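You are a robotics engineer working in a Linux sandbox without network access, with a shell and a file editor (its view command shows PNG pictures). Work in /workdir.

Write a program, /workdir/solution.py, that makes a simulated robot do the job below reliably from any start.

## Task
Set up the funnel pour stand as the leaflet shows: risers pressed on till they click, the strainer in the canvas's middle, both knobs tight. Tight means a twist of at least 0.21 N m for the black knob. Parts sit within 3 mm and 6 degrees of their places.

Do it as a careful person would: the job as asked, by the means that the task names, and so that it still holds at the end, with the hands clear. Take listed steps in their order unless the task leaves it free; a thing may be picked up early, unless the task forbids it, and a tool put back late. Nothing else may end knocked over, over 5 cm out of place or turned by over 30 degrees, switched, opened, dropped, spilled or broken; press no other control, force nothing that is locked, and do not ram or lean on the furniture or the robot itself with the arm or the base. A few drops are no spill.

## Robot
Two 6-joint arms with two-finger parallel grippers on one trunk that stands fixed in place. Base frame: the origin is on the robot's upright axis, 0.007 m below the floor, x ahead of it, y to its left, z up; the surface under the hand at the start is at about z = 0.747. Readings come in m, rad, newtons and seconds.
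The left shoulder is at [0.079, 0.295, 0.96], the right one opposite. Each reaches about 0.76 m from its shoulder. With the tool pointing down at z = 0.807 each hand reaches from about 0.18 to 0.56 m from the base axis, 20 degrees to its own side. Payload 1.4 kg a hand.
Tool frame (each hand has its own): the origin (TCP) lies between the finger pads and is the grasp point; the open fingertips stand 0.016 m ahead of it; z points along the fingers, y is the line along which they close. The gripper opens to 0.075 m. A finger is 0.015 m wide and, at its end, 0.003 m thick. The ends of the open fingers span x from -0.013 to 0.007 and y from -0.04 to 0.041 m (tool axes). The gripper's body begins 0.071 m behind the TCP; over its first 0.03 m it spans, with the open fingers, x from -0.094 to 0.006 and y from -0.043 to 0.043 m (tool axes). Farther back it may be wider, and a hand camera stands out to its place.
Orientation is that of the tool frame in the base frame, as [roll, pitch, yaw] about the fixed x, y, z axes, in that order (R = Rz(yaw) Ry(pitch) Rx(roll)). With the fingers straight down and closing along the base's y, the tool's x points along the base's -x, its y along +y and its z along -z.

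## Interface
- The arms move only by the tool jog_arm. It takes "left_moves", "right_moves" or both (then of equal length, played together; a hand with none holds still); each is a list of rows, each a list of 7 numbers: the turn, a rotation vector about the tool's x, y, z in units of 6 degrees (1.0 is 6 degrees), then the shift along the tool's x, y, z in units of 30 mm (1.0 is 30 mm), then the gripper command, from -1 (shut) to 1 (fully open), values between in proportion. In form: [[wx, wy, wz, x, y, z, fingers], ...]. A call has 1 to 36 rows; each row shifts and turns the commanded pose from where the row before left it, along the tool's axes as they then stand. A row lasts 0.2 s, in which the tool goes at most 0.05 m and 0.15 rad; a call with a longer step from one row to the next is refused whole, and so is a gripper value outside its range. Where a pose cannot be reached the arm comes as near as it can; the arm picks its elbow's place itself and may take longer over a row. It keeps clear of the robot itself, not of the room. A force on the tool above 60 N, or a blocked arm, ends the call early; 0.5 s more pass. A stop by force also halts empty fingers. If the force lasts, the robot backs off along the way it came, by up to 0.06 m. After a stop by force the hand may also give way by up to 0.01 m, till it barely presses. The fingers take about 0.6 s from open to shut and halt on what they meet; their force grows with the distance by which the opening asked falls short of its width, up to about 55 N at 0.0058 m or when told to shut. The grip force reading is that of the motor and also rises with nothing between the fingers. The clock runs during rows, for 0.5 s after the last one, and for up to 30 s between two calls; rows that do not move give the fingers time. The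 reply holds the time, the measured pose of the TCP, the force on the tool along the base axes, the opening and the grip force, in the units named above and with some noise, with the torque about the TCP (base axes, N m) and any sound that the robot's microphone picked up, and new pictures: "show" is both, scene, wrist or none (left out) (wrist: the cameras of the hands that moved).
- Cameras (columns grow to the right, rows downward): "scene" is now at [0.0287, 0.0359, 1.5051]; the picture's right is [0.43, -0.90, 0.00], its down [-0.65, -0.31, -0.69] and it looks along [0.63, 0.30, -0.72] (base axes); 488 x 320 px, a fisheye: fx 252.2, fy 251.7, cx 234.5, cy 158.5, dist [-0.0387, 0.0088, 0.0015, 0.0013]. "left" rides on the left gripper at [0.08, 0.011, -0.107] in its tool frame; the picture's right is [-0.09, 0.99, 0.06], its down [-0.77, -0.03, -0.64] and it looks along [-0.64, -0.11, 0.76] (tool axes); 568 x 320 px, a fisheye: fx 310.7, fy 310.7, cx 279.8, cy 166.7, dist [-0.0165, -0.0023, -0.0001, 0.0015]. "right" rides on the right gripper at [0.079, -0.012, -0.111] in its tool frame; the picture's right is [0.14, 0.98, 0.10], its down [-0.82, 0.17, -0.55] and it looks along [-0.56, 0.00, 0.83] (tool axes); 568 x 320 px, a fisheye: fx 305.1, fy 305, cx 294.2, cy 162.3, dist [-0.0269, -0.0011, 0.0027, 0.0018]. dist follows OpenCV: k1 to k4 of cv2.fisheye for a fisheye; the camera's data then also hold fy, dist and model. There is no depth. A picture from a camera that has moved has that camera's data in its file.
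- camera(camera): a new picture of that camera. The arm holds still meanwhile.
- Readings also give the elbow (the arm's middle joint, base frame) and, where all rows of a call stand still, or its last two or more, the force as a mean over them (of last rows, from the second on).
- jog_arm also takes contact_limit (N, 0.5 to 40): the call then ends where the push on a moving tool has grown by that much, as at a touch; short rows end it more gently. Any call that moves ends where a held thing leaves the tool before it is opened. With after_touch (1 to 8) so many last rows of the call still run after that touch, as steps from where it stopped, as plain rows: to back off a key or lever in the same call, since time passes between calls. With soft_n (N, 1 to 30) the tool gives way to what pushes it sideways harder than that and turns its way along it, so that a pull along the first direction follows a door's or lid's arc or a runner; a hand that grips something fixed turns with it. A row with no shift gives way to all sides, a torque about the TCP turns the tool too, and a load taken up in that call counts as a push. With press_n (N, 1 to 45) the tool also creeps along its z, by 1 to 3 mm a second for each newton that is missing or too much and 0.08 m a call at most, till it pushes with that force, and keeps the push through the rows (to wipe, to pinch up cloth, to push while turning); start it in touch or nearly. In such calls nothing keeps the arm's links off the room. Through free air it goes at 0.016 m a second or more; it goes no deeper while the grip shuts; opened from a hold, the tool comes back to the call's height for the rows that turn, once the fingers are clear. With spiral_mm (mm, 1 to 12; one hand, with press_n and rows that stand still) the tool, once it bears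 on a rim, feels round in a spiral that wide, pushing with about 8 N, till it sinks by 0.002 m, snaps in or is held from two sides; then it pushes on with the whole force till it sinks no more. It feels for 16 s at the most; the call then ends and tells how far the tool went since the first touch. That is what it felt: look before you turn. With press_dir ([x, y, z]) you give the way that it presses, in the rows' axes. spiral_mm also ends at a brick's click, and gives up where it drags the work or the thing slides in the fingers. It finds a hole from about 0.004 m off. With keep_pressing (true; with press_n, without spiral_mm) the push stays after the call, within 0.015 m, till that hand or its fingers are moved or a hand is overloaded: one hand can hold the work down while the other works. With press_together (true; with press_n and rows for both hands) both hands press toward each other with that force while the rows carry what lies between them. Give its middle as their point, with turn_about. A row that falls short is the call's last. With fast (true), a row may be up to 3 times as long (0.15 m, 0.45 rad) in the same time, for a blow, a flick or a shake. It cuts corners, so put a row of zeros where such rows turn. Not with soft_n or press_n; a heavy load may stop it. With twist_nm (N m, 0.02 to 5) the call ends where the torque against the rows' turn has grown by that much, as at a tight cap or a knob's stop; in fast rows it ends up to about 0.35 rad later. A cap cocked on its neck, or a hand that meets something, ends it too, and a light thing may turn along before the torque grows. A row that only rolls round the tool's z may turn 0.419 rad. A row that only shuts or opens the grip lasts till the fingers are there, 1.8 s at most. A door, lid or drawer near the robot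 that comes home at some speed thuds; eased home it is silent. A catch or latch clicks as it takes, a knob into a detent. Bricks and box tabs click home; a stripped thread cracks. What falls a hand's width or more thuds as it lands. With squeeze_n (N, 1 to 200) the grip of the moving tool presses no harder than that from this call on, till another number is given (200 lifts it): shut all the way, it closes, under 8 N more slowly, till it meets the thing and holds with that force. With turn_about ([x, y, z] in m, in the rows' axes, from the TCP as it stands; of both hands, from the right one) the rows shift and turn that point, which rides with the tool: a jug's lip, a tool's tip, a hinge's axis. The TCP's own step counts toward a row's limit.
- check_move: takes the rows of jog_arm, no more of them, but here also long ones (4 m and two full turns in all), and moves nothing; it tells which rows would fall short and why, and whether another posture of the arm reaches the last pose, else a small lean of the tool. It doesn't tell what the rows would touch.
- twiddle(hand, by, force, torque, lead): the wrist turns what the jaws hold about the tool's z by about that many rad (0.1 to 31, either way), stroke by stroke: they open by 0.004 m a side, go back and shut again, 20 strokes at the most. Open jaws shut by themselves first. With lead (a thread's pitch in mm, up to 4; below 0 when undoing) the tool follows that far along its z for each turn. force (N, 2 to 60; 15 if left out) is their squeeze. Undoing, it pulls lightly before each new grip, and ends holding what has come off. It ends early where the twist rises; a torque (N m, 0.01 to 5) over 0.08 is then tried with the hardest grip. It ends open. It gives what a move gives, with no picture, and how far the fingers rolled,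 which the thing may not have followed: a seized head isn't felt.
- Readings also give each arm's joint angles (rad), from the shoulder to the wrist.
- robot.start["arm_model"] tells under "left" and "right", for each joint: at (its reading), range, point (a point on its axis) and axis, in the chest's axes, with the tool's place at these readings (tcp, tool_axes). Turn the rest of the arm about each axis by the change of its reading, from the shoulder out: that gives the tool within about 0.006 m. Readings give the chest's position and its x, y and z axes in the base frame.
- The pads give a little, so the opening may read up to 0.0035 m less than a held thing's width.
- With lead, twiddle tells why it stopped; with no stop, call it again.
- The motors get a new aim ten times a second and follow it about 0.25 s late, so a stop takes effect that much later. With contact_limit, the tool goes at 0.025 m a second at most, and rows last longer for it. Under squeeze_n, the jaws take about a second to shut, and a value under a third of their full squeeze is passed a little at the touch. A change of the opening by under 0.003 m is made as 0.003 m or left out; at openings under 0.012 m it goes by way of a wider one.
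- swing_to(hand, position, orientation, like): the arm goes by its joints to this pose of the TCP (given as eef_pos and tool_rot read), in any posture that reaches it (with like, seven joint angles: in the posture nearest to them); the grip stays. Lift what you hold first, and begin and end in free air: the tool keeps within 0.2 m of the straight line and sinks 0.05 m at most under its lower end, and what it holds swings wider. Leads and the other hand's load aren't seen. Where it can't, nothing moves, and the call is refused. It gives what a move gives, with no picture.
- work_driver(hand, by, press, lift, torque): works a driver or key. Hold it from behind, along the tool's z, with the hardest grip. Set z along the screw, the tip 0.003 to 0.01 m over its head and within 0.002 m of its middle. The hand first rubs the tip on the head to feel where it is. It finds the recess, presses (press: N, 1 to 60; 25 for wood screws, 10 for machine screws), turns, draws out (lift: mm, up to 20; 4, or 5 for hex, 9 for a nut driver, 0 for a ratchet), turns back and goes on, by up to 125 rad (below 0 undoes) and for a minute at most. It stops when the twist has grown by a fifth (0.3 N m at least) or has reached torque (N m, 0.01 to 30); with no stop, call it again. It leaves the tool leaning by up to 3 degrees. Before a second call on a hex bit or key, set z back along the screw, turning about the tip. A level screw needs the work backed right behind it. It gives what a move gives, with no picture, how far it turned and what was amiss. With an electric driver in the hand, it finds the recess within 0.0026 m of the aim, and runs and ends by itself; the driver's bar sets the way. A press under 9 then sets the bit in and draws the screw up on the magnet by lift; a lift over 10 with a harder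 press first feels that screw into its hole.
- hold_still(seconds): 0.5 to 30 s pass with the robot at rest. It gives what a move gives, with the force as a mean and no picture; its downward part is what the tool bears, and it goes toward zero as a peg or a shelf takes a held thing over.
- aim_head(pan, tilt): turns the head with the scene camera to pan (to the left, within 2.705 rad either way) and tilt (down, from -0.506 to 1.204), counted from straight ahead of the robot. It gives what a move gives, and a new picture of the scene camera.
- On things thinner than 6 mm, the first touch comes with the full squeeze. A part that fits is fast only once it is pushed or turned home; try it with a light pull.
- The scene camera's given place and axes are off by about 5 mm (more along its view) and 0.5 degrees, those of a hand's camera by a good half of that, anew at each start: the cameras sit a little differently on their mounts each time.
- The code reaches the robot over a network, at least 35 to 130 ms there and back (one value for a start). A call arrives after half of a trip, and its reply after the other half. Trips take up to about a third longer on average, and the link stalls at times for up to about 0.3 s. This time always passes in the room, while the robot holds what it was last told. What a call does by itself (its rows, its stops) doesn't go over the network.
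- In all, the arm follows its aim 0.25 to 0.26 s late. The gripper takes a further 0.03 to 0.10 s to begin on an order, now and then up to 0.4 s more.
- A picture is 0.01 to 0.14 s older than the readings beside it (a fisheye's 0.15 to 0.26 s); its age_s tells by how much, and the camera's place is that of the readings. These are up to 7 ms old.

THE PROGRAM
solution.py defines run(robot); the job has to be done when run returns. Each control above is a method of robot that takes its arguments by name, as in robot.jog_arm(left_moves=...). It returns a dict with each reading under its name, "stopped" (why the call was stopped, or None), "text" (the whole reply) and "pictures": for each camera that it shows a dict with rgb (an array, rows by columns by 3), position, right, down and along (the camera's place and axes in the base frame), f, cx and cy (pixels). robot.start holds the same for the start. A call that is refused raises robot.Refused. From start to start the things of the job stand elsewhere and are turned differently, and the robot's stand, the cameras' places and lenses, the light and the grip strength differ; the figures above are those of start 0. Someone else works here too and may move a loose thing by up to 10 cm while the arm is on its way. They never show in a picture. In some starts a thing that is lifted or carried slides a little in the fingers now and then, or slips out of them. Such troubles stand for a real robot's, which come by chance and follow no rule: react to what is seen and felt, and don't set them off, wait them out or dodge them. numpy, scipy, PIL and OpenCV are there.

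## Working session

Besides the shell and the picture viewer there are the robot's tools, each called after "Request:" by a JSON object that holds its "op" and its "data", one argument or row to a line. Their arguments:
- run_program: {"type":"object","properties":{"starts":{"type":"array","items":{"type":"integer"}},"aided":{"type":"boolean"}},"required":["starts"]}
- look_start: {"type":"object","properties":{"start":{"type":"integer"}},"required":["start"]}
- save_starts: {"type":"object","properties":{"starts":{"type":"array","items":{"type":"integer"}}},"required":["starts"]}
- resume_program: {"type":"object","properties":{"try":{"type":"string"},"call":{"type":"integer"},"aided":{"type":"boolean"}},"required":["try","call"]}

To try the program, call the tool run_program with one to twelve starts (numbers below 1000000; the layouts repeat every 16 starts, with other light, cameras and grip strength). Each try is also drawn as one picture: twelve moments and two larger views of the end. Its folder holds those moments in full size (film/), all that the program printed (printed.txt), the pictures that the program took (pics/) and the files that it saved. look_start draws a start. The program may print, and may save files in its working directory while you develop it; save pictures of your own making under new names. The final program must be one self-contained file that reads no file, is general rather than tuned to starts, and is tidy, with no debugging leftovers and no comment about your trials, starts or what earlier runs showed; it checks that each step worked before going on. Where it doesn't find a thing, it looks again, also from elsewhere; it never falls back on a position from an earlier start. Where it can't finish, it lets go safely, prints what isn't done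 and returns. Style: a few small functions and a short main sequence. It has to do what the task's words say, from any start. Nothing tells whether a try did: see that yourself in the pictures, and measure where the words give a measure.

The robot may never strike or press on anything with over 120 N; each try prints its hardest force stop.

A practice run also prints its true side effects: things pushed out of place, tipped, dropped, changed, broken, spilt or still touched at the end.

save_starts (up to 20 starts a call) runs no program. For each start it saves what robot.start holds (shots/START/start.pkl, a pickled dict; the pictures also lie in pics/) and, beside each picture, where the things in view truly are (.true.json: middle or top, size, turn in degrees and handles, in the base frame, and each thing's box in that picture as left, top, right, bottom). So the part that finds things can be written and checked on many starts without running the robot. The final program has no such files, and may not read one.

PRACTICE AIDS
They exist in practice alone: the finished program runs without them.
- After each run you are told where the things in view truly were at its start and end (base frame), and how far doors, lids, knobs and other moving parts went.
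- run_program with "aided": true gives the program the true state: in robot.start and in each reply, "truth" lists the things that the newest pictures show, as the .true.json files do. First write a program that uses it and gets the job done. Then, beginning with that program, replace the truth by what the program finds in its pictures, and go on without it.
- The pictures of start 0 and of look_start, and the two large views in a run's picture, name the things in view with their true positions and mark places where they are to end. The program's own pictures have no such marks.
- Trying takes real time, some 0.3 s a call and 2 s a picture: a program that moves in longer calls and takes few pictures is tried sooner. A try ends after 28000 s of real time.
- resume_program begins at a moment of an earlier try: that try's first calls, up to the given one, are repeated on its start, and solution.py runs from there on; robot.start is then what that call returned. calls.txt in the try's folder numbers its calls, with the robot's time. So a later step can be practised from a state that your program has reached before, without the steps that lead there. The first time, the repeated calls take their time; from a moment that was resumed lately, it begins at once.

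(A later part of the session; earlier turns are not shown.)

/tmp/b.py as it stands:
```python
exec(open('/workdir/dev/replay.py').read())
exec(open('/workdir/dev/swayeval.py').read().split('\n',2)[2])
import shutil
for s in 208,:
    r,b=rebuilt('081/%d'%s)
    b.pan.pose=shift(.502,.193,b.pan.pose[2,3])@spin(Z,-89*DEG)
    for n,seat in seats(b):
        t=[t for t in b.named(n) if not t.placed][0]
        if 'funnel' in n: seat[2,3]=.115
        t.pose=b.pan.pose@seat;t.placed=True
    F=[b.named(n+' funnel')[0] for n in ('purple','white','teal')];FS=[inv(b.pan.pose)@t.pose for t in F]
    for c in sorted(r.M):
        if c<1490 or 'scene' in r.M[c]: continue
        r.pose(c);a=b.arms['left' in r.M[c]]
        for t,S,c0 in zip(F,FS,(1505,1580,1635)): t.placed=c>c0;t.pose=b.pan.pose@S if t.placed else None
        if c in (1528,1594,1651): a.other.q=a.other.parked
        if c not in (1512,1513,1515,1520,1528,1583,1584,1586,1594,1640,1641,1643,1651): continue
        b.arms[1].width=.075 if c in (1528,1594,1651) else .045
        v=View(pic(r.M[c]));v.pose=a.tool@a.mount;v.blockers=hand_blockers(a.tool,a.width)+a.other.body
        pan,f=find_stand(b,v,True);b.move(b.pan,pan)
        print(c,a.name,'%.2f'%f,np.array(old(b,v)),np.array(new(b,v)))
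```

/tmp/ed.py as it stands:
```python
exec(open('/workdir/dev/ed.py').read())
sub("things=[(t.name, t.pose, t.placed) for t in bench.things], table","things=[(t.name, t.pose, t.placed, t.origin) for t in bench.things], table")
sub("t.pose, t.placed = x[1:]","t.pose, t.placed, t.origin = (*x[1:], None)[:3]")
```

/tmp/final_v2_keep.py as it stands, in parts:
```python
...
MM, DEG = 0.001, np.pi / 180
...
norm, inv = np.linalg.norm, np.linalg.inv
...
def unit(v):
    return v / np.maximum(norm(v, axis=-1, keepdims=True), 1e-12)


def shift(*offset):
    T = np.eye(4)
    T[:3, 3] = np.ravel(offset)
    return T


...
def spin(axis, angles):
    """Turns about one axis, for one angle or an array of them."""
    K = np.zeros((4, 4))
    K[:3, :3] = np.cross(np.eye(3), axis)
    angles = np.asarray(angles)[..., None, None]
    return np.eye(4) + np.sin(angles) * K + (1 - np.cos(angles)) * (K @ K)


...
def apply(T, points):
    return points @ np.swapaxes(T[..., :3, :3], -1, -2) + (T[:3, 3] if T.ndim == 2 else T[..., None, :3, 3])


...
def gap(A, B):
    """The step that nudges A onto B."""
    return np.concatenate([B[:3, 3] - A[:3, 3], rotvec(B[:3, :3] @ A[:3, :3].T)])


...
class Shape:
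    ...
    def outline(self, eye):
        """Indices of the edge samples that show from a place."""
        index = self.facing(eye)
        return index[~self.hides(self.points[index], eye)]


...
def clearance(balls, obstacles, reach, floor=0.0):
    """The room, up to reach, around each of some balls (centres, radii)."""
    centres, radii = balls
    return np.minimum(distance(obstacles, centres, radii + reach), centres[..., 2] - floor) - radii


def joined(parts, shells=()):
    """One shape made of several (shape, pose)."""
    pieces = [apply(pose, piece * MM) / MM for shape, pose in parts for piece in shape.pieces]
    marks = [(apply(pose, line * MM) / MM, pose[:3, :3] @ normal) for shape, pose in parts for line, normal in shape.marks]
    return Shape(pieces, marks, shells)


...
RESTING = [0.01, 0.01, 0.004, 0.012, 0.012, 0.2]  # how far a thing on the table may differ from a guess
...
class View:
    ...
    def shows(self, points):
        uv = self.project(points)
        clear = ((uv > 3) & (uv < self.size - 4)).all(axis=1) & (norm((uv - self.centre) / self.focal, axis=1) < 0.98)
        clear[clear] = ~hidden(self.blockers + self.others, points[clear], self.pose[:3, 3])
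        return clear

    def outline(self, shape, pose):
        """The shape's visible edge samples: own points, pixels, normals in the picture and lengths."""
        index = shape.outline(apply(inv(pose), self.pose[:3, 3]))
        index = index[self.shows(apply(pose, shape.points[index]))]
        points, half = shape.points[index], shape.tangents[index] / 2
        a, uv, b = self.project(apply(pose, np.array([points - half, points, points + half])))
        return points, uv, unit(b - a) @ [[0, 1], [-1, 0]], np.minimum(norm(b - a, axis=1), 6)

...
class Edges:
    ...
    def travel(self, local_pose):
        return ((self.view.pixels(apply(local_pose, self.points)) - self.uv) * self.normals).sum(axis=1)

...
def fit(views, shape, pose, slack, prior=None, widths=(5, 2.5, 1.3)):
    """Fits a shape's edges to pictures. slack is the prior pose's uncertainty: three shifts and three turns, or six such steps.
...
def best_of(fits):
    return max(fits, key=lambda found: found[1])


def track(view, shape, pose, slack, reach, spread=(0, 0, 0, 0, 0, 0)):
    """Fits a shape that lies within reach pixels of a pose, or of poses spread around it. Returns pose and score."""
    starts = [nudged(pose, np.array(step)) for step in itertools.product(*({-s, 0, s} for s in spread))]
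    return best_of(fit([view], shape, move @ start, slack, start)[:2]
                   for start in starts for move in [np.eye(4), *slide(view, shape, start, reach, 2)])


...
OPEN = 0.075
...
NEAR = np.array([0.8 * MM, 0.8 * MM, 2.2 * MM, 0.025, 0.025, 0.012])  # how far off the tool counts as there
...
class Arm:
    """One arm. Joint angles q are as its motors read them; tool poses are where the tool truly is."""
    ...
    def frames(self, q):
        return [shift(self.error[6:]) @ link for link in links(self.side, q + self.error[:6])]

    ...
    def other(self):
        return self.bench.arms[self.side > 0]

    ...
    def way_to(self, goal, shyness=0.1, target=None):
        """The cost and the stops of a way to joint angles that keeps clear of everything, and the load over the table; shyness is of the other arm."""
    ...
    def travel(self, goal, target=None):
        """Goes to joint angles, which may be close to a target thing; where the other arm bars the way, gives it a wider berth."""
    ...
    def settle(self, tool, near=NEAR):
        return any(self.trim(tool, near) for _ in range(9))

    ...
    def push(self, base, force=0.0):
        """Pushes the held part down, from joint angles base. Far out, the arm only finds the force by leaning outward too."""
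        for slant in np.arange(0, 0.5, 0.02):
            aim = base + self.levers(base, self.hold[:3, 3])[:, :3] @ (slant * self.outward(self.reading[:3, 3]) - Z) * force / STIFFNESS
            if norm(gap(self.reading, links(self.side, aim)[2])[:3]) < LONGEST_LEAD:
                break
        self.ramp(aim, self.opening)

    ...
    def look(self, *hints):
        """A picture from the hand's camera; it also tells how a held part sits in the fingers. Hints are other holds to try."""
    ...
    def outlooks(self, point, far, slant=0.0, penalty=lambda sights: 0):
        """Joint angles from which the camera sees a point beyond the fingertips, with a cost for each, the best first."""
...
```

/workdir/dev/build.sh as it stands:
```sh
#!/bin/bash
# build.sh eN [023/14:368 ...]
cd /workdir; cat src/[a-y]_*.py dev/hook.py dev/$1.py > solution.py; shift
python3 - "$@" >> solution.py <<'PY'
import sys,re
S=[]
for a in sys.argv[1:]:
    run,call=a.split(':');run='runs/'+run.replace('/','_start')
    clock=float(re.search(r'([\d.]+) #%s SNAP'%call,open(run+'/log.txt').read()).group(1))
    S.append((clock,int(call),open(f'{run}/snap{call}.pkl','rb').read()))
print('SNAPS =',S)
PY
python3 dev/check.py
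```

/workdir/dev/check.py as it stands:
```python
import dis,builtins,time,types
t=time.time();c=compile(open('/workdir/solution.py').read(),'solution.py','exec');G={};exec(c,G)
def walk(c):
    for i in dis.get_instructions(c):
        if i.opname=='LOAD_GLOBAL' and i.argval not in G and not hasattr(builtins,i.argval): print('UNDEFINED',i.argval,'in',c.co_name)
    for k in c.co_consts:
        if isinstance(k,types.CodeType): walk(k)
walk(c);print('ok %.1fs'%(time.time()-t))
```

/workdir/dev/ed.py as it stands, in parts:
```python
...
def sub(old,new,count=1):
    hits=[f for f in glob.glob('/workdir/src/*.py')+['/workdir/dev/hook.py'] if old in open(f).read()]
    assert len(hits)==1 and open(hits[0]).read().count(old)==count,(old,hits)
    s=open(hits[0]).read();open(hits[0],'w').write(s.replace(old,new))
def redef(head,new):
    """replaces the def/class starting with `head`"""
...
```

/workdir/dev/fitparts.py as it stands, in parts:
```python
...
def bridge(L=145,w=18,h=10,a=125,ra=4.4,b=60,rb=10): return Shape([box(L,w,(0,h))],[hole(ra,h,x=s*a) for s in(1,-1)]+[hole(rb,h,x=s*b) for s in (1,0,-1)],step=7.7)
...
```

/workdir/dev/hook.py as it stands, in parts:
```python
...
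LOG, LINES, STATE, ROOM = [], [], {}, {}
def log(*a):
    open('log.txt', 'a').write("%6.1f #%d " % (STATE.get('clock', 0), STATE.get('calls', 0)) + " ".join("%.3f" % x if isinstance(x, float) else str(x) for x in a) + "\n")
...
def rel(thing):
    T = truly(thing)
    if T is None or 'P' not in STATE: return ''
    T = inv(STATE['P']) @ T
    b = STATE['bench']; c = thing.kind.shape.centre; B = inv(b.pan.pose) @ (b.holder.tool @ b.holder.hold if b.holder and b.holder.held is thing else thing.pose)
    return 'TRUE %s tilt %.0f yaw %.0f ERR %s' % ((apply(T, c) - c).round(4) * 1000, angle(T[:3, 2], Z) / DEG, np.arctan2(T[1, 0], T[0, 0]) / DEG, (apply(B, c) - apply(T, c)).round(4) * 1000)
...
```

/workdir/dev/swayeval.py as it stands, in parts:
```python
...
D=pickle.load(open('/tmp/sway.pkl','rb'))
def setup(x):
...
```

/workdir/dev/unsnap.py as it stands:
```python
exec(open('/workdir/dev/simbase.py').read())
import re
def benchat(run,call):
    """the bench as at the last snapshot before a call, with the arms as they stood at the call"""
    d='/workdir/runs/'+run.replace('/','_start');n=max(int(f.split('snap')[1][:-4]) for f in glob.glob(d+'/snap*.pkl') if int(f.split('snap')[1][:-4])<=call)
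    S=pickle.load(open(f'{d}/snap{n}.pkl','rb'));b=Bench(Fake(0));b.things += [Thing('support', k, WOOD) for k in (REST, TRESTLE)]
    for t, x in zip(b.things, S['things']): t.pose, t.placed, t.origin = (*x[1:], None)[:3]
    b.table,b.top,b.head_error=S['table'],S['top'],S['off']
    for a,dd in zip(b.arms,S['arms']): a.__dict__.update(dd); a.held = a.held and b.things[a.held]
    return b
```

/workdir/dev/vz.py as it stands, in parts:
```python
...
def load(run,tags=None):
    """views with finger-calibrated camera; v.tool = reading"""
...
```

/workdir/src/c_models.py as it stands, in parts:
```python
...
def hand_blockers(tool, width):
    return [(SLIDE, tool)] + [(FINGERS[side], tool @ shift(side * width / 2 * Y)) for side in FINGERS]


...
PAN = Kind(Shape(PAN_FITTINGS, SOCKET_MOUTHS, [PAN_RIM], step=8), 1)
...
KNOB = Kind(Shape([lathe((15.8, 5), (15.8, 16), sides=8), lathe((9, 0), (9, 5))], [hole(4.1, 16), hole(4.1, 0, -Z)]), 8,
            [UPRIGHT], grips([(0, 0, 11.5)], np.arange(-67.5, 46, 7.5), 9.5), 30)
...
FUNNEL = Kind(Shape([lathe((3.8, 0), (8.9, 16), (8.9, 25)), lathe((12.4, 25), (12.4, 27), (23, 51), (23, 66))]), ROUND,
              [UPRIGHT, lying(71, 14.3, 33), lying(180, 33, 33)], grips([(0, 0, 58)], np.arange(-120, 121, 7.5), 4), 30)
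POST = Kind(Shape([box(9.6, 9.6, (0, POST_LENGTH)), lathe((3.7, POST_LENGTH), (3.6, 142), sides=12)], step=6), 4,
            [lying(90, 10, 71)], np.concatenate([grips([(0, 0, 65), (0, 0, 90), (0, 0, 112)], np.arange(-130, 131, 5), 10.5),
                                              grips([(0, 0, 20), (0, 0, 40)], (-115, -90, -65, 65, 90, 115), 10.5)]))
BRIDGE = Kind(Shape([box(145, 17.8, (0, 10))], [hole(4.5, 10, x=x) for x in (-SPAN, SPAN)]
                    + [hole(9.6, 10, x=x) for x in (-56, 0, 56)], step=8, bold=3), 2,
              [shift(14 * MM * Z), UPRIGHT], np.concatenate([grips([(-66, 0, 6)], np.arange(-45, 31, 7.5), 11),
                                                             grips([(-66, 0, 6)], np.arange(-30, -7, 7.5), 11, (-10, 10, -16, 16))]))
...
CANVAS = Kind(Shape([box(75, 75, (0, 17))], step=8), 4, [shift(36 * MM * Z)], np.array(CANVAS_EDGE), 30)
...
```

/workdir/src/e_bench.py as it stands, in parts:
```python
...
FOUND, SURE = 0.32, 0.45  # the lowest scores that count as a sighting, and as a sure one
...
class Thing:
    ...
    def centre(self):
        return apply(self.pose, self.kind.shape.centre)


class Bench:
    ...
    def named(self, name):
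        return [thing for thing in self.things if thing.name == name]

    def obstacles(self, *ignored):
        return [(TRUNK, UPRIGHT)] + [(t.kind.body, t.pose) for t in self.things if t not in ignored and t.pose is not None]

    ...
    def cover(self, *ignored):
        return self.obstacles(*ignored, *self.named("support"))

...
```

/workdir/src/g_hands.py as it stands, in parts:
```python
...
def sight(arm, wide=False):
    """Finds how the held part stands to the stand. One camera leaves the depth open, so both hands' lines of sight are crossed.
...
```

```bash
cd /workdir && cat dev/ed.py; grep -n "def watch" -A22 src/g_hands.py; grep -n "watch(" src/*.py; grep -n "^OUTLOOKS" -A2 src/*.py; grep -n "HEADROOM" src/*.py; grep -n "def effort" -A22 src/d_arm.py; grep -n "def way_to" -A48 src/d_arm.py; cat dev/strip_subs.py | head -40
```

```text
import glob
def sub(old,new,count=1):
    hits=[f for f in glob.glob('/workdir/src/*.py')+['/workdir/dev/hook.py'] if old in open(f).read()]
    assert len(hits)==1 and open(hits[0]).read().count(old)==count,(old,hits)
    s=open(hits[0]).read();open(hits[0],'w').write(s.replace(old,new))
def redef(head,new):
    """replaces the def/class starting with `head`"""
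    hits=[f for f in glob.glob('/workdir/src/*.py')+['/workdir/dev/hook.py'] if '\n'+head in open(f).read()];assert len(hits)==1,(head,hits)
    L=open(hits[0]).read().split('\n');i=[k for k,l in enumerate(L) if l.startswith(head)];assert len(i)==1,(head,i);i=i[0]
    ind=len(head)-len(head.lstrip());j=i+1
    while j<len(L) and (not L[j].strip() or len(L[j])-len(L[j].lstrip())>ind): j+=1
    while not L[j-1].strip(): j-=1
    L[i:j]=new.strip('\n').split('\n') if new else [];open(hits[0],'w').write('\n'.join(L))
118:def watch(arm):
119-    """Brings the other hand's camera to where it sees the held part across the holding hand's line of sight."""
120-    def penalty(sights):
121-        alongside, swivel_hidden = (sights @ own) ** 4, np.maximum(0.55 - abs(sights @ arm.tool[:3, 1]), 0) ** 2
122-        return 8 * alongside * (thing.kind is not CANVAS) + 25 * swivel_hidden * (thing.kind is POST)
123-
124-    thing, helper, view = arm.held, arm.other, arm.other.view
125-    shape, foot = thing.kind.shape, apply(thing.pose, thing.kind.foot)
126-    own = unit(foot - apply(arm.tool, arm.mount[:3, 3]))
127-    q, cost = helper.outlooks(thing.centre - 0.02 * Z, 0.24 + 0.5 * shape.radius, 0.7, penalty)
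128-    apart = clearance(helper.balls(q, OPEN), arm.body, 0.1).min(axis=1) > 0.06 + 0.015 * (arm.bench.setbacks % 2)
129-    q, cost = np.vstack([q[apart][:80], helper.parked]), np.r_[cost[apart][:80], 100]
130-    points = apply(thing.pose, shape.points[::1 + len(shape.points) // 40])
131-    for i, tool in enumerate(helper.frames(q)[2]):
132-        view.pose, view.blockers, view.others = tool @ helper.mount, hand_blockers(tool, OPEN) + arm.body, arm.bench.cover(thing)
133-        cost[i] += 8 * np.average(~view.shows(points), weights=1 / (0.03 + norm(points - foot, axis=1)))
134-    log("watch", len(q), cost.argmin(), cost.min(), cost[0], unit(foot - apply(helper.frames(q[cost.argmin()])[2], helper.mount[:3, 3])) @ arm.tool[:3, 1])
135-    helper.opening = OPEN
136-    helper.travel(q[min(np.argsort(cost)[:8], key=lambda i: cost[i] + 3 * helper.way_to(q[i])[0])])
137-
138-
139-def swivelled(hold, angle):
140-    return shift(0.01 * Z) @ spin(Y, angle) @ shift(-0.01 * Z) @ hold
src/g_hands.py:118:def watch(arm):
src/g_hands.py:200:    watch(arm)
src/d_arm.py:17:OUTLOOKS = np.array([spin(Z, yaw * DEG) @ spin(X, lean * DEG) @ spin(Y, tilt * DEG) @ DOWN
src/d_arm.py-18-                     for yaw in range(0, 360, 15) for tilt in range(-30, 46, 15) for lean in range(-60, 61, 20)])
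src/d_arm.py-19-
src/d_arm.py:12:BERTH, HEADROOM = 0.035, 0.1  # where it can, the hand keeps so far from what tips easily, and so high over the table
src/d_arm.py:176:                    (bench.obstacles(self.held), 0.05), (other, 0.09), (bench.wobbly(self.held, target), 0.07), ([], HEADROOM, bench.table)))
src/d_arm.py:179:                cost = 0.02 * (up + down) + (risk + shyness * (1 - apart / 0.09) ** 3 + 0.15 * (1 - height / HEADROOM)).sum()
src/d_arm.py:276:        cost = cost[best] + self.effort(shift(-0.02 * Z) @ tools[best], OPEN, None, HEADROOM - BERTH - 0.02) / 2 + strain(q[best]) / 2
94:    def effort(self, tools, opening, ignore=None, headroom=-BERTH):
95-        """A cost for each tool pose; infinite where it is out of reach or in something's way."""
96-        bench, q = self.bench, self.joints(tools)
97-        cost = strain(q)
98-        fine = np.isfinite(cost)
99-        if fine.any():
100-            balls = self.balls(q[fine], np.broadcast_to(opening, cost.shape)[fine])
101-            tight = np.maximum(1 - clearance(balls, bench.obstacles(ignore), 0.02, bench.table) / np.minimum(2 * MM + 1.2 * balls[1], 0.02), 0)
102-            cost[fine] += np.where(tight.max(axis=1) < 0.96, 4 * tight.max(axis=1) ** 3 + 0.5 * (tight ** 2).sum(axis=1), np.inf)
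103-            cost[fine] += 10 * (1 - clearance(balls, bench.wobbly(ignore), BERTH, bench.table + headroom).min(axis=1) / BERTH) ** 2
104-        return cost
105-
106-    def jog(self, aims, openings=None, **options):
107-        """Sends the commanded pose through these joint angles, one row each."""
108-        poses, openings = links(self.side, np.array([self.aim, *aims]))[2], openings or [self.opening] * len(aims)
109-        rows = [np.r_[rotvec(step) / (6 * DEG), step[:3, 3] / 0.03, 2 * opening / OPEN - 1].round(9).tolist()
110-                for step, opening in zip(inv(poses[:-1]) @ poses[1:], openings)]
111-        self.aim, self.opening = aims[-1], openings[-1]
112-        for first in range(0, len(rows), 36):
113-            self.note(self.robot.jog_arm(**{self.name + "_moves": rows[first:first + 36]}, show="none", **options))
114-            if self.reply["stopped"]:
115-                why, self.aim = self.reply["stopped"], self.motors
116-                self.relax()
162:    def way_to(self, goal, shyness=0.1, target=None):
163-        """The cost and the stops of a way to joint angles that keeps clear of everything, and the load over the table; shyness is of the other arm."""
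164-        bench, load, other = self.bench, np.zeros((0, 4)), self.other.body
165-        if self.held:
166-            points = self.held.kind.shape.points
167-            load = np.insert(apply(self.hold, points[::1 + len(points) // 60]), 3, 2 * MM, axis=1)
168-        least, best = np.inf, None
169-        for (up, down), rise in itertools.product(sorted(itertools.product((0, 1, 2, 3, 5, 7), repeat=2), key=sum), RAISES):
170-            if 0.02 * (up + down) < least:
171-                vias = [(q + k * rise).clip(JOINT_LOW + 0.04, JOINT_HIGH - 0.04) for q, k in ((self.q, up), (goal, down)) if k]
172-                path = [self.q, *vias, goal]
173-                q = np.vstack([np.linspace(a, b, 2 + int(abs(b - a).max() / 0.03))[1:] for a, b in zip(path, path[1:])])
174-                balls = self.balls(q, max(self.width, self.opening), load)
175-                room, apart, berth, height = (clearance(balls, *among).min(axis=1)[:-1] for among in (
176-                    (bench.obstacles(self.held), 0.05), (other, 0.09), (bench.wobbly(self.held, target), 0.07), ([], HEADROOM, bench.table)))
177-                risk = np.exp(-np.min([room, apart, berth - BERTH / 2, height], axis=0) / 0.007)
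178-                risk += bench.exposure(balls[0][:, -len(load):].mean(axis=1)[:-1]) if self.held else 0
179-                cost = 0.02 * (up + down) + (risk + shyness * (1 - apart / 0.09) ** 3 + 0.15 * (1 - height / HEADROOM)).sum()
180-                if cost < least and len(room): ROOM[0] = (up, down, rise[:2], '%.3f %d/%d apart %.3f berth %.3f' % (room.min(), room.argmin(), len(room), apart.min(), berth.min()))
181-                least, best = min((least, best), (cost, path[1:]), key=lambda way: way[0])
182-        ROOM[1] = least
183-        return least, best
184-
185-    def travel(self, goal, target=None):
186-        """Goes to joint angles, which may be close to a target thing; where the other arm bars the way, gives it a wider berth."""
187-        self.bench.latest = self
188-        for shyness in 0.1, 2, 30:
189-            self.follow(self.way_to(goal, shyness, target)[1])
190-            if ROOM[1] > 1.5: log("TIGHT", ROOM[1], ROOM[0])
191-            self.relax()
192-            if abs(self.q - goal).max() < 0.15:
193-                return
194-
195-    def eased(self, tool, pivot):
196-        """The tool's pose, leant about a pivot just so far that the elbow isn't stretched."""
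197-        leant = shift(pivot) @ spin(np.cross(self.outward(pivot), Z), np.linspace(0, 0.1, 51)) @ shift(-pivot) @ tool
198-        k = (self.joints(leant[:-1])[:, 2] < STRETCHED).sum()
199-        if k: log("    eased", k * 2)
200-        return leant[(self.joints(leant[:-1])[:, 2] < STRETCHED).sum()]
201-
202-    def trim(self, tool, near=NEAR):
203-        """A small move. The big joints go in jerks, so the wrist stands in for them where it can. Tells whether the tool was there already."""
204-        point = apply(self.hold, self.held.kind.foot) if self.held else 0.01 * Z
205-        tool = self.eased(tool, apply(tool, point)) if self.held else tool
206-        miss, slope = gap(self.tool @ shift(point), tool @ shift(point)) / near, self.levers(self.q, point) / near
207-        if abs(miss).max() < 1:
208-            return True
209-        for used in (0, 0, 0), (0, 1, 0), (0, 1, 1), (1, 0, 0), (1, 1, 0):
210-            weighted = slope * np.r_[used, 1, 1, 1][:, None] * [3, 3, 1, 1, 1, 1]
sub("            used = (1, 1, 1)\n", "")
sub("    height = arm.touch(tool, 0.01)\n", "    arm.touch(tool, 0.01)\n")
sub("""        try:
            if bench.setbacks and not thing.perched:""", """        with suppress(Trouble, bench.robot.Refused):
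            if bench.setbacks and not thing.perched:""")
sub("        except (Trouble, bench.robot.Refused) as trouble:\n", "")
sub("""unsnap(robot) if robot.start["clock"] > 5 else Bench(robot)""", "Bench(robot)")
sub("""        if not bench.pan.placed:
            take_stock(bench)""", "        take_stock(bench)")
sub("""                if not any(t.placed and norm(apply(bench.pan.pose, place) - t.pose[:3, 3]) < 0.01 for t in bench.named(name)):
                    install(""", "                install(")
sub("thing = bench.holder and bench.holder.held", "thing = None")
sub('''    def on_level(self, pixels, z):
        rays = self.rays(pixels)
        return self.pose[:3, 3] + rays * (z - self.pose[2, 3]) / np.minimum(rays[..., 2:], -1e-3)

''', '')
sub("score, pose, view = max(found, key=lambda entry: entry[0])", "_, pose, view = max(found, key=lambda entry: entry[0])")
sub("        k = (self.joints(leant[:-1])[:, 2] < STRETCHED).sum()\n", "")
```

```bash
cd /workdir && cat >> /tmp/b.py <<'E'
        if c in (1643,1651):
            v.others=b.cover(b.pan);pan=track(v,PAN.shape,b.pan.pose,RESTING,12)[0];print('pan tilt',gap(b.pan.pose,pan)[3:]/DEG)
            parts=[t for t in b.placed if t.kind in (POST,BRIDGE,KNOB,FUNNEL)]
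            shape=joined([(t.kind.detail,inv(b.pan.pose)@t.pose) for t in parts]);K=4
            im=cv2.resize(v.rgb[...,::-1].astype(np.uint8),None,fx=K,fy=K,interpolation=cv2.INTER_CUBIC)
            U=v.outline(PAN.shape,pan)[1]
            for u in U: cv2.circle(im,tuple(np.round((u+.5)*K-.5).astype(int).tolist()),1,(0,255,0),-1)
            cv,=b.named('canvas');v.others=b.cover(cv)
            for u in v.outline(CANVAS.shape,pan@inv(b.pan.pose)@cv.pose)[1]: cv2.circle(im,tuple(np.round((u+.5)*K-.5).astype(int).tolist()),1,(255,0,0),-1)
            v.others=b.cover(*parts)
            for u in v.outline(shape,pan)[1]: cv2.circle(im,tuple(np.round((u+.5)*K-.5).astype(int).tolist()),1,(0,255,255),-1)
            m=(U.mean(0)*K).astype(int);h=(350,520)[c==1651]
            im=cv2.copyMakeBorder(im,600,600,600,600,0)[m[1]+600-h:m[1]+600+h,m[0]+600-h:m[0]+600+h][::-1,::-1]
            cv2.imwrite('/tmp/o%d.png'%c,cv2.resize(im,(900,900),interpolation=cv2.INTER_AREA))
cv2.imwrite('/tmp/m.png',np.hstack([cv2.imread('/tmp/o%d.png'%c) for c in (1643,1651)]))
E
python3 /tmp/b.py | tail -4
```

```text
1643 right 0.51 [0.67 0.43 0.53] [-0.38  0.43  0.49]
pan tilt [-0.25  0.14  0.69]
1651 left 0.55 [0.06 0.53 0.55] [0.49 0.53 0.5 ]
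pan tilt [-0.41 -0.81 -0.37]
```

View /tmp/m.png

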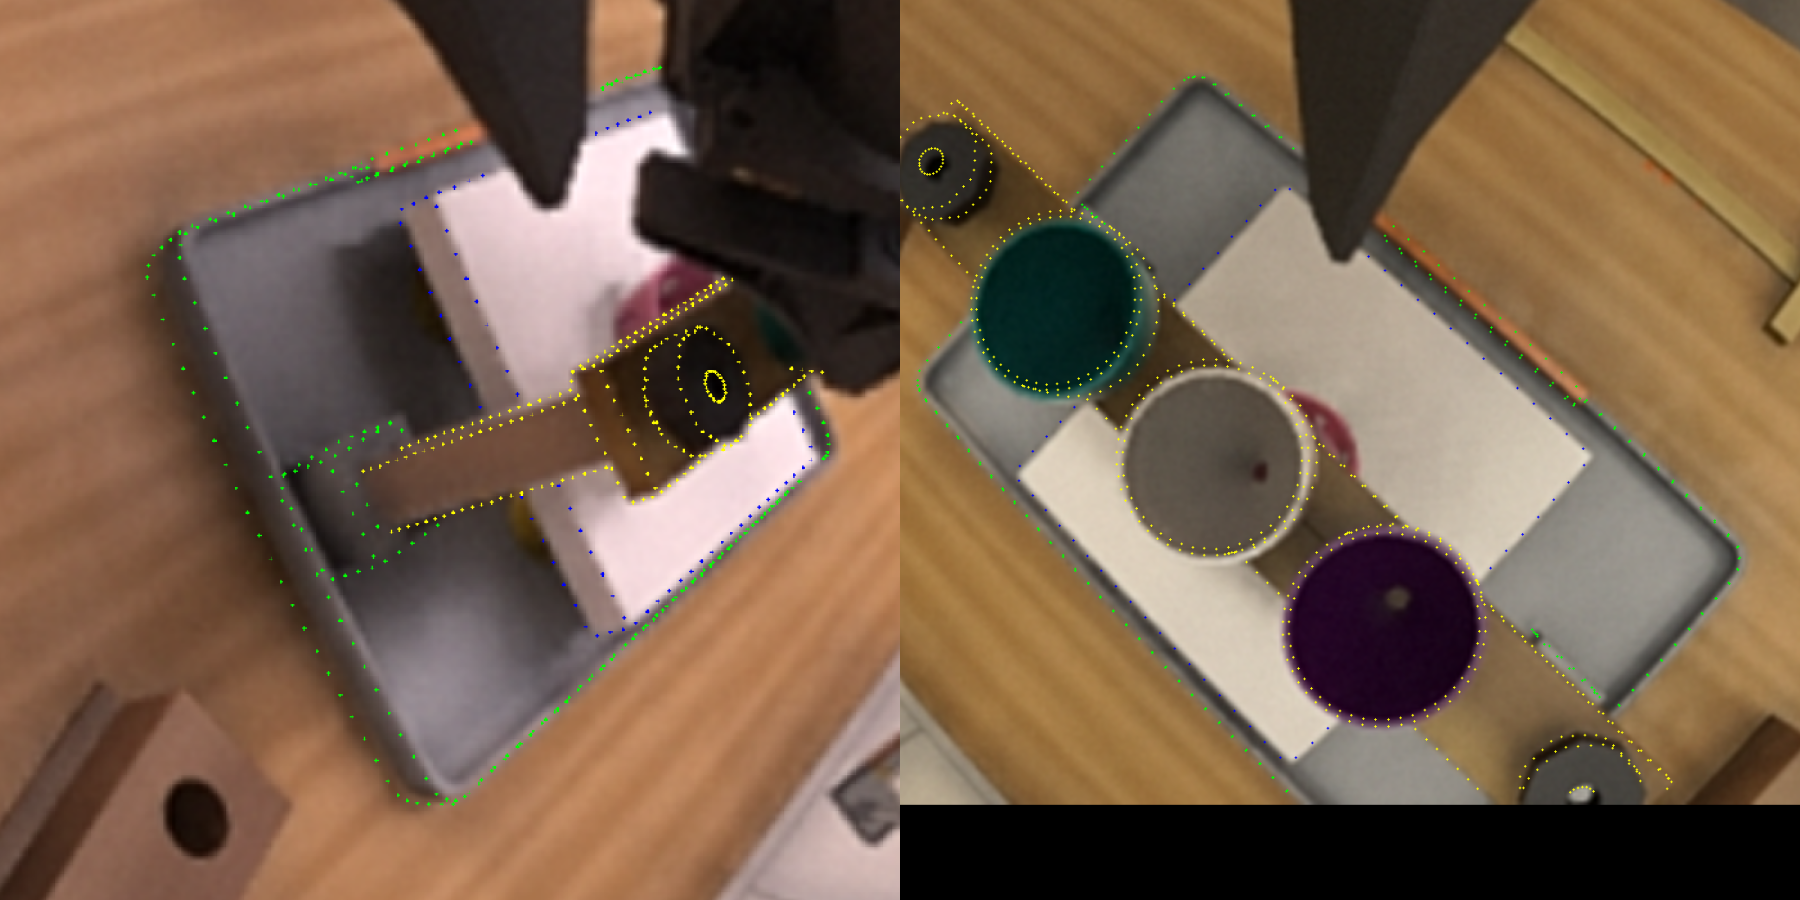

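```bash
cd /workdir && cat > /tmp/e.py <<'E'
exec(open('/workdir/dev/ed.py').read())
redef('def watch(', '''
def watch(arm, thing, slant, penalty):
    """Brings the other hand's camera to where it sees a thing past this arm, at about that slant. penalty gives a cost for each line of sight."""
    helper, view, shape, foot = arm.other, arm.other.view, thing.kind.shape, apply(thing.pose, thing.kind.foot)
    q, cost = helper.outlooks(thing.centre - 0.02 * Z, 0.24 + 0.5 * shape.radius, slant, penalty)
    apart = clearance(helper.balls(q, OPEN), arm.body, 0.1).min(axis=1) > 0.06 + 0.015 * (arm.bench.setbacks % 2)
    q, cost = np.vstack([q[apart][:80], helper.parked]), np.r_[cost[apart][:80], 100]
    points = apply(thing.pose, shape.points[::1 + len(shape.points) // 40])
    for i, tool in enumerate(helper.frames(q)[2]):
        view.pose, view.blockers, view.others = tool @ helper.mount, hand_blockers(tool, OPEN) + arm.body, arm.bench.cover(thing)
        cost[i] += 8 * np.average(~view.shows(points), weights=1 / (0.03 + norm(points - foot, axis=1)))
    log("watch", len(q), cost.argmin(), cost.min(), cost[0], unit(foot - apply(helper.frames(q[cost.argmin()])[2], helper.mount[:3, 3])) @ arm.tool[:3, 1])
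    helper.opening = OPEN
    helper.travel(q[min(np.argsort(cost)[:8], key=lambda i: cost[i] + 3 * helper.way_to(q[i])[0])])


def watch_held(arm):
    """Has the other hand watch the held part, across the holding hand's line of sight."""
    def penalty(sights):
        alongside, swivel_hidden = (sights @ own) ** 4, np.maximum(0.55 - abs(sights @ arm.tool[:3, 1]), 0) ** 2
        return 8 * alongside * (arm.held.kind is not CANVAS) + 25 * swivel_hidden * (arm.held.kind is POST)

    own = unit(apply(arm.held.pose, arm.held.kind.foot) - apply(arm.tool, arm.mount[:3, 3]))
    watch(arm, arm.held, 0.7, penalty)
''')
sub("    watch(arm)\n","    watch_held(arm)\n")
E
python3 /tmp/e.py && cat > dev/lowview.py <<'E'
exec(open('/workdir/dev/swayeval.py').read())
SL=float(sys.argv[1]);seen=set()
def trav(a,goal,target=None):
    global WAY
    WAY=(a.way_to(goal)[0],ROOM.get(0));a.q=goal
Arm.travel=trav
for x in D[::-1]:
    if x['old'] is None or x['run'] in seen: continue
    s=setup(x)
    if s is None: continue
    seen.add(x['run']);b=s[0];h=b.arms[x['e']['k']['camera']=='left'];arm=h.other
    post=min(b.named('post'),key=lambda p:h.side*p.centre[1]);inward=unit((b.pan.centre-post.centre)*[1,1,0])
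    watch(arm,post,SL,lambda sights:20*(1-unit(sights*[1,1,0])@inward))
    eye=apply(inv(b.pan.pose)@h.tool,h.mount[:3,3]);v=h.view;v.pose=h.tool@h.mount;v.blockers=hand_blockers(h.tool,OPEN)+arm.body
    v.others=b.cover(post);lp=v.outline(POST.shape,post.pose)[3].sum();v.others=b.cover(b.pan);lq=v.outline(PAN.shape,b.pan.pose)[3].sum()
    balls=h.balls(h.q[None],OPEN)
    print(x['run'],int(x['run'][4:])%16,h.name,(eye*1000).round(),'post %d pan %d'%(lp,lq),'cost %.1f'%LAST[3],'low %.3f room %.3f'%(clearance(balls,[],1.,b.table).min(),clearance(balls,b.obstacles(),.2).min()),'way %.2f'%WAY[0],WAY[1][3])
E
time python3 dev/lowview.py 1.2
```

```text
076/186 10 left [-366.   12.  193.] post 277 pan 766 cost 6.1 low 0.109 room 0.058 way 0.02 0.040 6/14 apart 0.090 berth 0.070
076/185 9 left [-378.    1.  170.] post 203 pan 647 cost 5.8 low 0.096 room 0.036 way 0.05 0.039 27/28 apart 0.090 berth 0.070
076/183 7 left [-370.   -2.  187.] post 190 pan 643 cost 5.9 low 0.116 room 0.053 way 0.04 0.048 14/26 apart 0.090 berth 0.070
076/170 10 left [-361.  -45.  197.] post 276 pan 766 cost 6.5 low 0.112 room 0.061 way 0.01 0.042 7/11 apart 0.084 berth 0.070
076/169 9 left [-373.   -8.  180.] post 190 pan 662 cost 5.9 low 0.105 room 0.036 way 0.04 0.038 23/24 apart 0.090 berth 0.070
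076/168 8 left [-368.  -21.  188.] post 284 pan 738 cost 6.0 low 0.107 room 0.062 way 0.11 0.043 0/28 apart 0.042 berth 0.070
076/167 7 left [-365.   11.  196.] post 276 pan 741 cost 6.1 low 0.108 room 0.065 way 0.08 0.039 12/22 apart 0.048 berth 0.070
076/166 6 right [455. -18. 200.] post 236 pan 649 cost 6.5 low 0.113 room 0.051 way 0.02 0.050 0/21 apart 0.071 berth 0.070
076/165 5 left [-371.    1.  186.] post 190 pan 621 cost 5.9 low 0.104 room 0.058 way 0.04 0.042 11/20 apart 0.090 berth 0.070
076/164 4 right [-369.   23.  186.] post 283 pan 786 cost 6.0 low 0.108 room 0.034 way 0.05 0.037 23/24 apart 0.090 berth 0.070
076/163 3 left [-373.  -16.  179.] post 285 pan 714 cost 6.2 low 0.102 room 0.052 way 0.09 0.045 25/58 apart 0.079 berth 0.070
075/162 2 right [-365.   28.  193.] post 275 pan 781 cost 6.2 low 0.104 room 0.047 way 0.06 0.049 20/29 apart 0.082 berth 0.070
075/158 14 right [-371.  -21.  183.] post 283 pan 729 cost 5.9 low 0.106 room 0.069 way 0.14 0.030 0/28 apart 0.048 berth 0.070
075/157 13 left [440.  41. 228.] post 228 pan 716 cost 7.0 low 0.143 room 0.087 way 0.13 0.050 0/49 apart 0.071 berth 0.070
075/156 12 left [-368.  -34.  187.] post 284 pan 752 cost 6.1 low 0.105 room 0.055 way 0.09 0.036 12/23 apart 0.045 berth 0.070
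075/154 10 left [-369.   25.  187.] post 284 pan 791 cost 5.9 low 0.104 room 0.055 way 0.03 0.035 7/16 apart 0.087 berth 0.070
075/153 9 right [362. -45. 195.] post 275 pan 704 cost 6.5 low 0.112 room 0.027 way 0.04 0.030 17/18 apart 0.090 berth 0.070
075/152 8 left [-369.  -24.  187.] post 284 pan 736 cost 6.1 low 0.102 room 0.051 way 0.04 0.050 0/30 apart 0.090 berth 0.070
075/151 7 left [-369.    9.  189.] post 190 pan 630 cost 6.0 low 0.103 room 0.060 way 0.10 0.036 12/22 apart 0.040 berth 0.070
075/150 6 right [375.  -7. 177.] post 190 pan 612 cost 6.2 low 0.090 room 0.043 way 0.07 0.046 22/23 apart 0.065 berth 0.070
075/149 5 left [-370.    6.  186.] post 190 pan 622 cost 5.9 low 0.103 room 0.058 way 0.04 0.039 11/20 apart 0.090 berth 0.070
075/148 4 left [365.  13. 196.] post 276 pan 771 cost 6.4 low 0.112 room 0.046 way 0.08 0.047 34/35 apart 0.070 berth 0.070
072/135 7 left [-374.   11.  178.] post 286 pan 633 cost 5.8 low 0.101 room 0.066 way 0.10 0.038 12/22 apart 0.041 berth 0.070
072/134 6 right [458. -24. 192.] post 237 pan 652 cost 6.5 low 0.109 room 0.052 way 0.03 0.050 0/23 apart 0.068 berth 0.070
072/133 5 left [-374.    8.  178.] post 191 pan 649 cost 6.0 low 0.101 room 0.052 way 0.22 0.032 0/76 apart 0.039 berth 0.070
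072/132 4 left [427.  90. 233.] post 226 pan 675 cost 7.5 low 0.145 room 0.069 way 0.01 0.050 0/14 apart 0.071 berth 0.070
072/131 3 left [-366.    9.  193.] post 189 pan 704 cost 6.2 low 0.117 room 0.063 way 0.14 0.050 0/53 apart 0.068 berth 0.070
072/130 2 right [-364.   19.  197.] post 274 pan 792 cost 6.2 low 0.109 room 0.048 way 0.05 0.042 19/25 apart 0.081 berth 0.070
072/129 1 left [-372.  -26.  180.] post 285 pan 788 cost 6.1 low 0.105 room 0.065 way 0.20 0.048 30/70 apart 0.029 berth 0.070
072/128 0 right [455. -27. 198.] post 236 pan 657 cost 6.5 low 0.113 room 0.081 way 0.05 0.050 0/18 apart 0.062 berth 0.070
072/127 15 left [-366.  -26.  191.] post 277 pan 767 cost 6.3 low 0.123 room 0.051 way 0.18 0.038 0/77 apart 0.039 berth 0.070
072/126 14 right [-367.  -17.  192.] post 276 pan 745 cost 6.0 low 0.109 room 0.071 way 0.11 0.038 0/25 apart 0.048 berth 0.070
072/125 13 left [445.  -5. 222.] post 158 pan 760 cost 6.9 low 0.152 room 0.062 way 0.06 0.050 0/67 apart 0.080 berth 0.070
072/124 12 left [-371.  -31.  181.] post 285 pan 742 cost 6.0 low 0.101 room 0.051 way 0.11 0.038 0/29 apart 0.043 berth 0.070
real	0m26.808s
user	0m26.638s
sys	0m0.280s
```

```bash
cd /workdir && python3 - <<'E'
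import json,glob,cv2,numpy as np
for s in range(16):
    seen={}
    for f in glob.glob(f'shots/{s}/pics/*.true.json'):
        j=json.load(open(f));L=j if isinstance(j,list) else j.get('things',j)
        for t in L:
            if not any(k in t['name'] for k in ('riser','funnel','knob','post','bridge','canvas','strainer','trestle','rest')): seen[t['name']]=(t.get('centre'),t.get('size'))
    print(s,seen)
ims=[cv2.resize(cv2.imread(f'shots/{s}/pics/000_scene.png'),None,fx=.8,fy=.8,interpolation=cv2.INTER_AREA) for s in range(16)]
cv2.imwrite('/tmp/m.png',np.vstack([np.hstack(ims[i:i+4]) for i in range(0,16,4)]))
E
```

```text
0 {'drip pan': ([0.502, 0.194, 0.764], [0.31, 0.19, 0.034])}
1 {'drip pan': ([0.449, -0.011, 0.755], [0.31, 0.19, 0.034])}
2 {'drip pan': ([0.591, 0.04, 0.766], [0.31, 0.19, 0.034])}
3 {'drip pan': ([0.42, 0.065, 0.758], [0.31, 0.19, 0.034])}
4 {'drip pan': ([0.543, -0.017, 0.75], [0.31, 0.19, 0.034])}
5 {'drip pan': ([0.45, 0.048, 0.752], [0.31, 0.19, 0.034])}
6 {'drip pan': ([0.497, 0.251, 0.755], [0.31, 0.19, 0.034])}
7 {'drip pan': ([0.558, -0.061, 0.757], [0.31, 0.19, 0.034])}
8 {'drip pan': ([0.538, -0.104, 0.761], [0.31, 0.19, 0.034])}
9 {'drip pan': ([0.556, 0.032, 0.762], [0.31, 0.19, 0.034])}
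10 {'drip pan': ([0.562, 0.045, 0.763], [0.31, 0.19, 0.034])}
11 {'drip pan': ([0.4, 0.108, 0.748], [0.31, 0.19, 0.034])}
12 {'drip pan': ([0.555, -0.07, 0.765], [0.31, 0.19, 0.034])}
13 {'drip pan': ([0.454, 0.026, 0.753], [0.31, 0.19, 0.034])}
14 {'drip pan': ([0.458, 0.031, 0.751], [0.31, 0.19, 0.034])}
15 {'drip pan': ([0.47, 0.082, 0.76], [0.31, 0.19, 0.034])}
```

View /tmp/m.png

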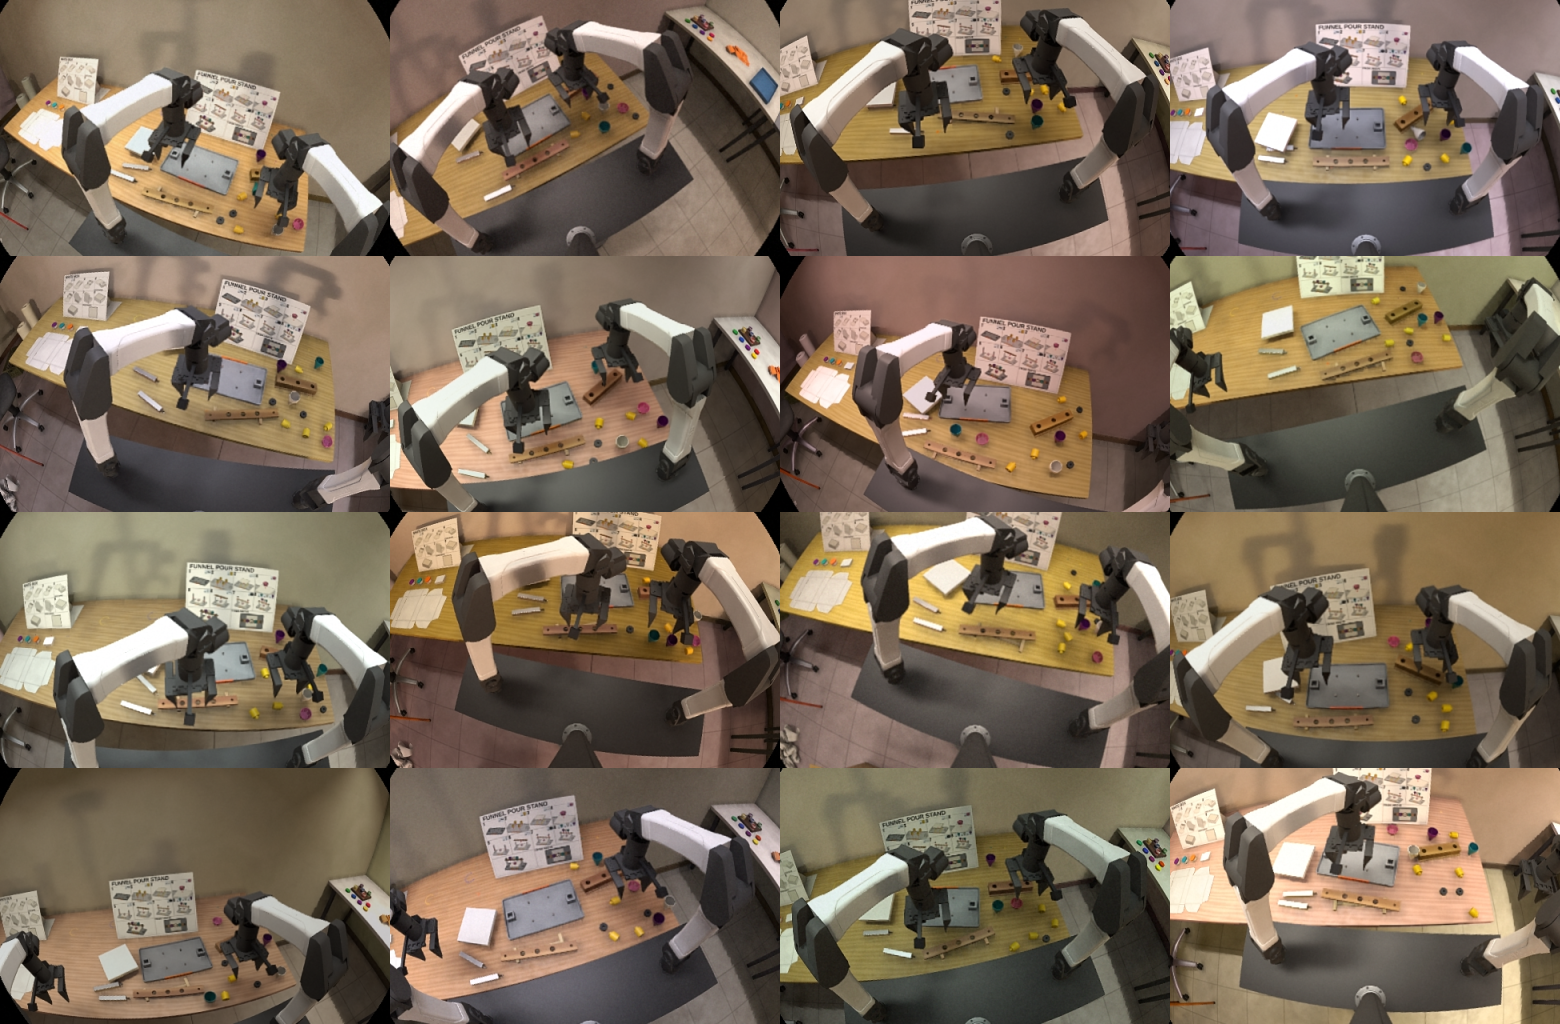

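```bash
cd /workdir && cat > /tmp/e.py <<'E'
exec(open('/workdir/dev/ed.py').read())
redef('def straighten_frame(', '''
def frame_sway(bench, view):
    """By how much the frame's top stands beside the pan's middle line in a picture, and a score."""
    parts, view.others = [thing for thing in bench.placed if thing.kind in (POST, BRIDGE, KNOB)], bench.cover(bench.pan)
    pan, found = track(view, PAN.shape, bench.pan.pose, RESTING, 20)
    shape, view.others = joined([(part.kind.shape, inv(bench.pan.pose) @ part.pose) for part in parts]), bench.cover(*parts)
    slack = (np.kron(np.eye(2), pan[:3, :3]) * [MM, 0.5 * MM, MM, 0.03, 0.01, 0.004]).T
    pose, score = best_of(fit([view], shape, pan @ spin(X, lean), slack, pan)[:2] for lean in (-0.02, 0, 0.02))
    return apply(inv(pan) @ pose, 0.14 * Z)[1], min(found, score)


def straighten_frame(arm):
    """The frame has play in its sockets. The hand draws it upright by the part that it holds, while the other hand looks along the bridge."""
    bench = arm.bench
    post = min(bench.named("post"), key=lambda post: -arm.side * post.centre[1])
    inward = unit((bench.pan.centre - post.centre)[:2])
    watch(arm, post, 1.2, lambda sights: 20 * (1 - unit(sights[:, :2]) @ inward))
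    for _ in range(4):
        arm.push(arm.q)
        sway, score = frame_sway(bench, arm.other.look())
        log("sway", score, score, sway * 1000, rel(bench.named("bridge")[0]), rel(arm.held))
        if score < FOUND or not MM < abs(sway) < 7 * MM:
            return
        arm.settle(shift(-sway.clip(-2 * MM, 2 * MM) * bench.pan.pose[:3, 1]) @ arm.tool, NEAR * [0.7, 0.7, 1, 1, 1, 1])
''')
E
python3 /tmp/e.py && bash dev/build.sh full
```

```text
ok 1.5s
```

```bash
cd /workdir && cat > /tmp/t.py <<'E'
exec(open('/workdir/dev/swayeval.py').read())
def trav(a,goal,target=None): a.q=goal
Arm.travel=trav;Arm.push=lambda *a:None;Arm.settle=lambda *a:print('settle')
rel=lambda t:''
for x in [x for x in D if x['old'] is not None][::60]:
    b,v,true=setup(x);h=b.arms[x['e']['k']['camera']=='left'];arm=h.other
    print(frame_sway(b,v),x['old'],true)
    Arm.look=lambda a:v
    straighten_frame(arm);print((apply(inv(b.pan.pose)@h.tool,h.mount[:3,3])*1000).round())
E
python3 /tmp/t.py
```

```text
(np.float64(0.0004918544902279821), np.float64(0.5141124003927033)) 0.24 [-0.33  2.  ]
[-371.  -32.  181.]
(np.float64(-0.0001580592012853944), np.float64(0.46969179627011015)) -0.097 [-0.44  0.83]
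[458. -24. 192.]
(np.float64(-0.0004406931414229461), np.float64(0.3647693486261479)) -0.867 [0. 1.]
[440.  41. 228.]
(np.float64(0.0013460390097465883), np.float64(0.565548776747286)) 1.249 [0.29 0.69]
settle
settle
settle
settle
[-361.  -43.  197.]
```

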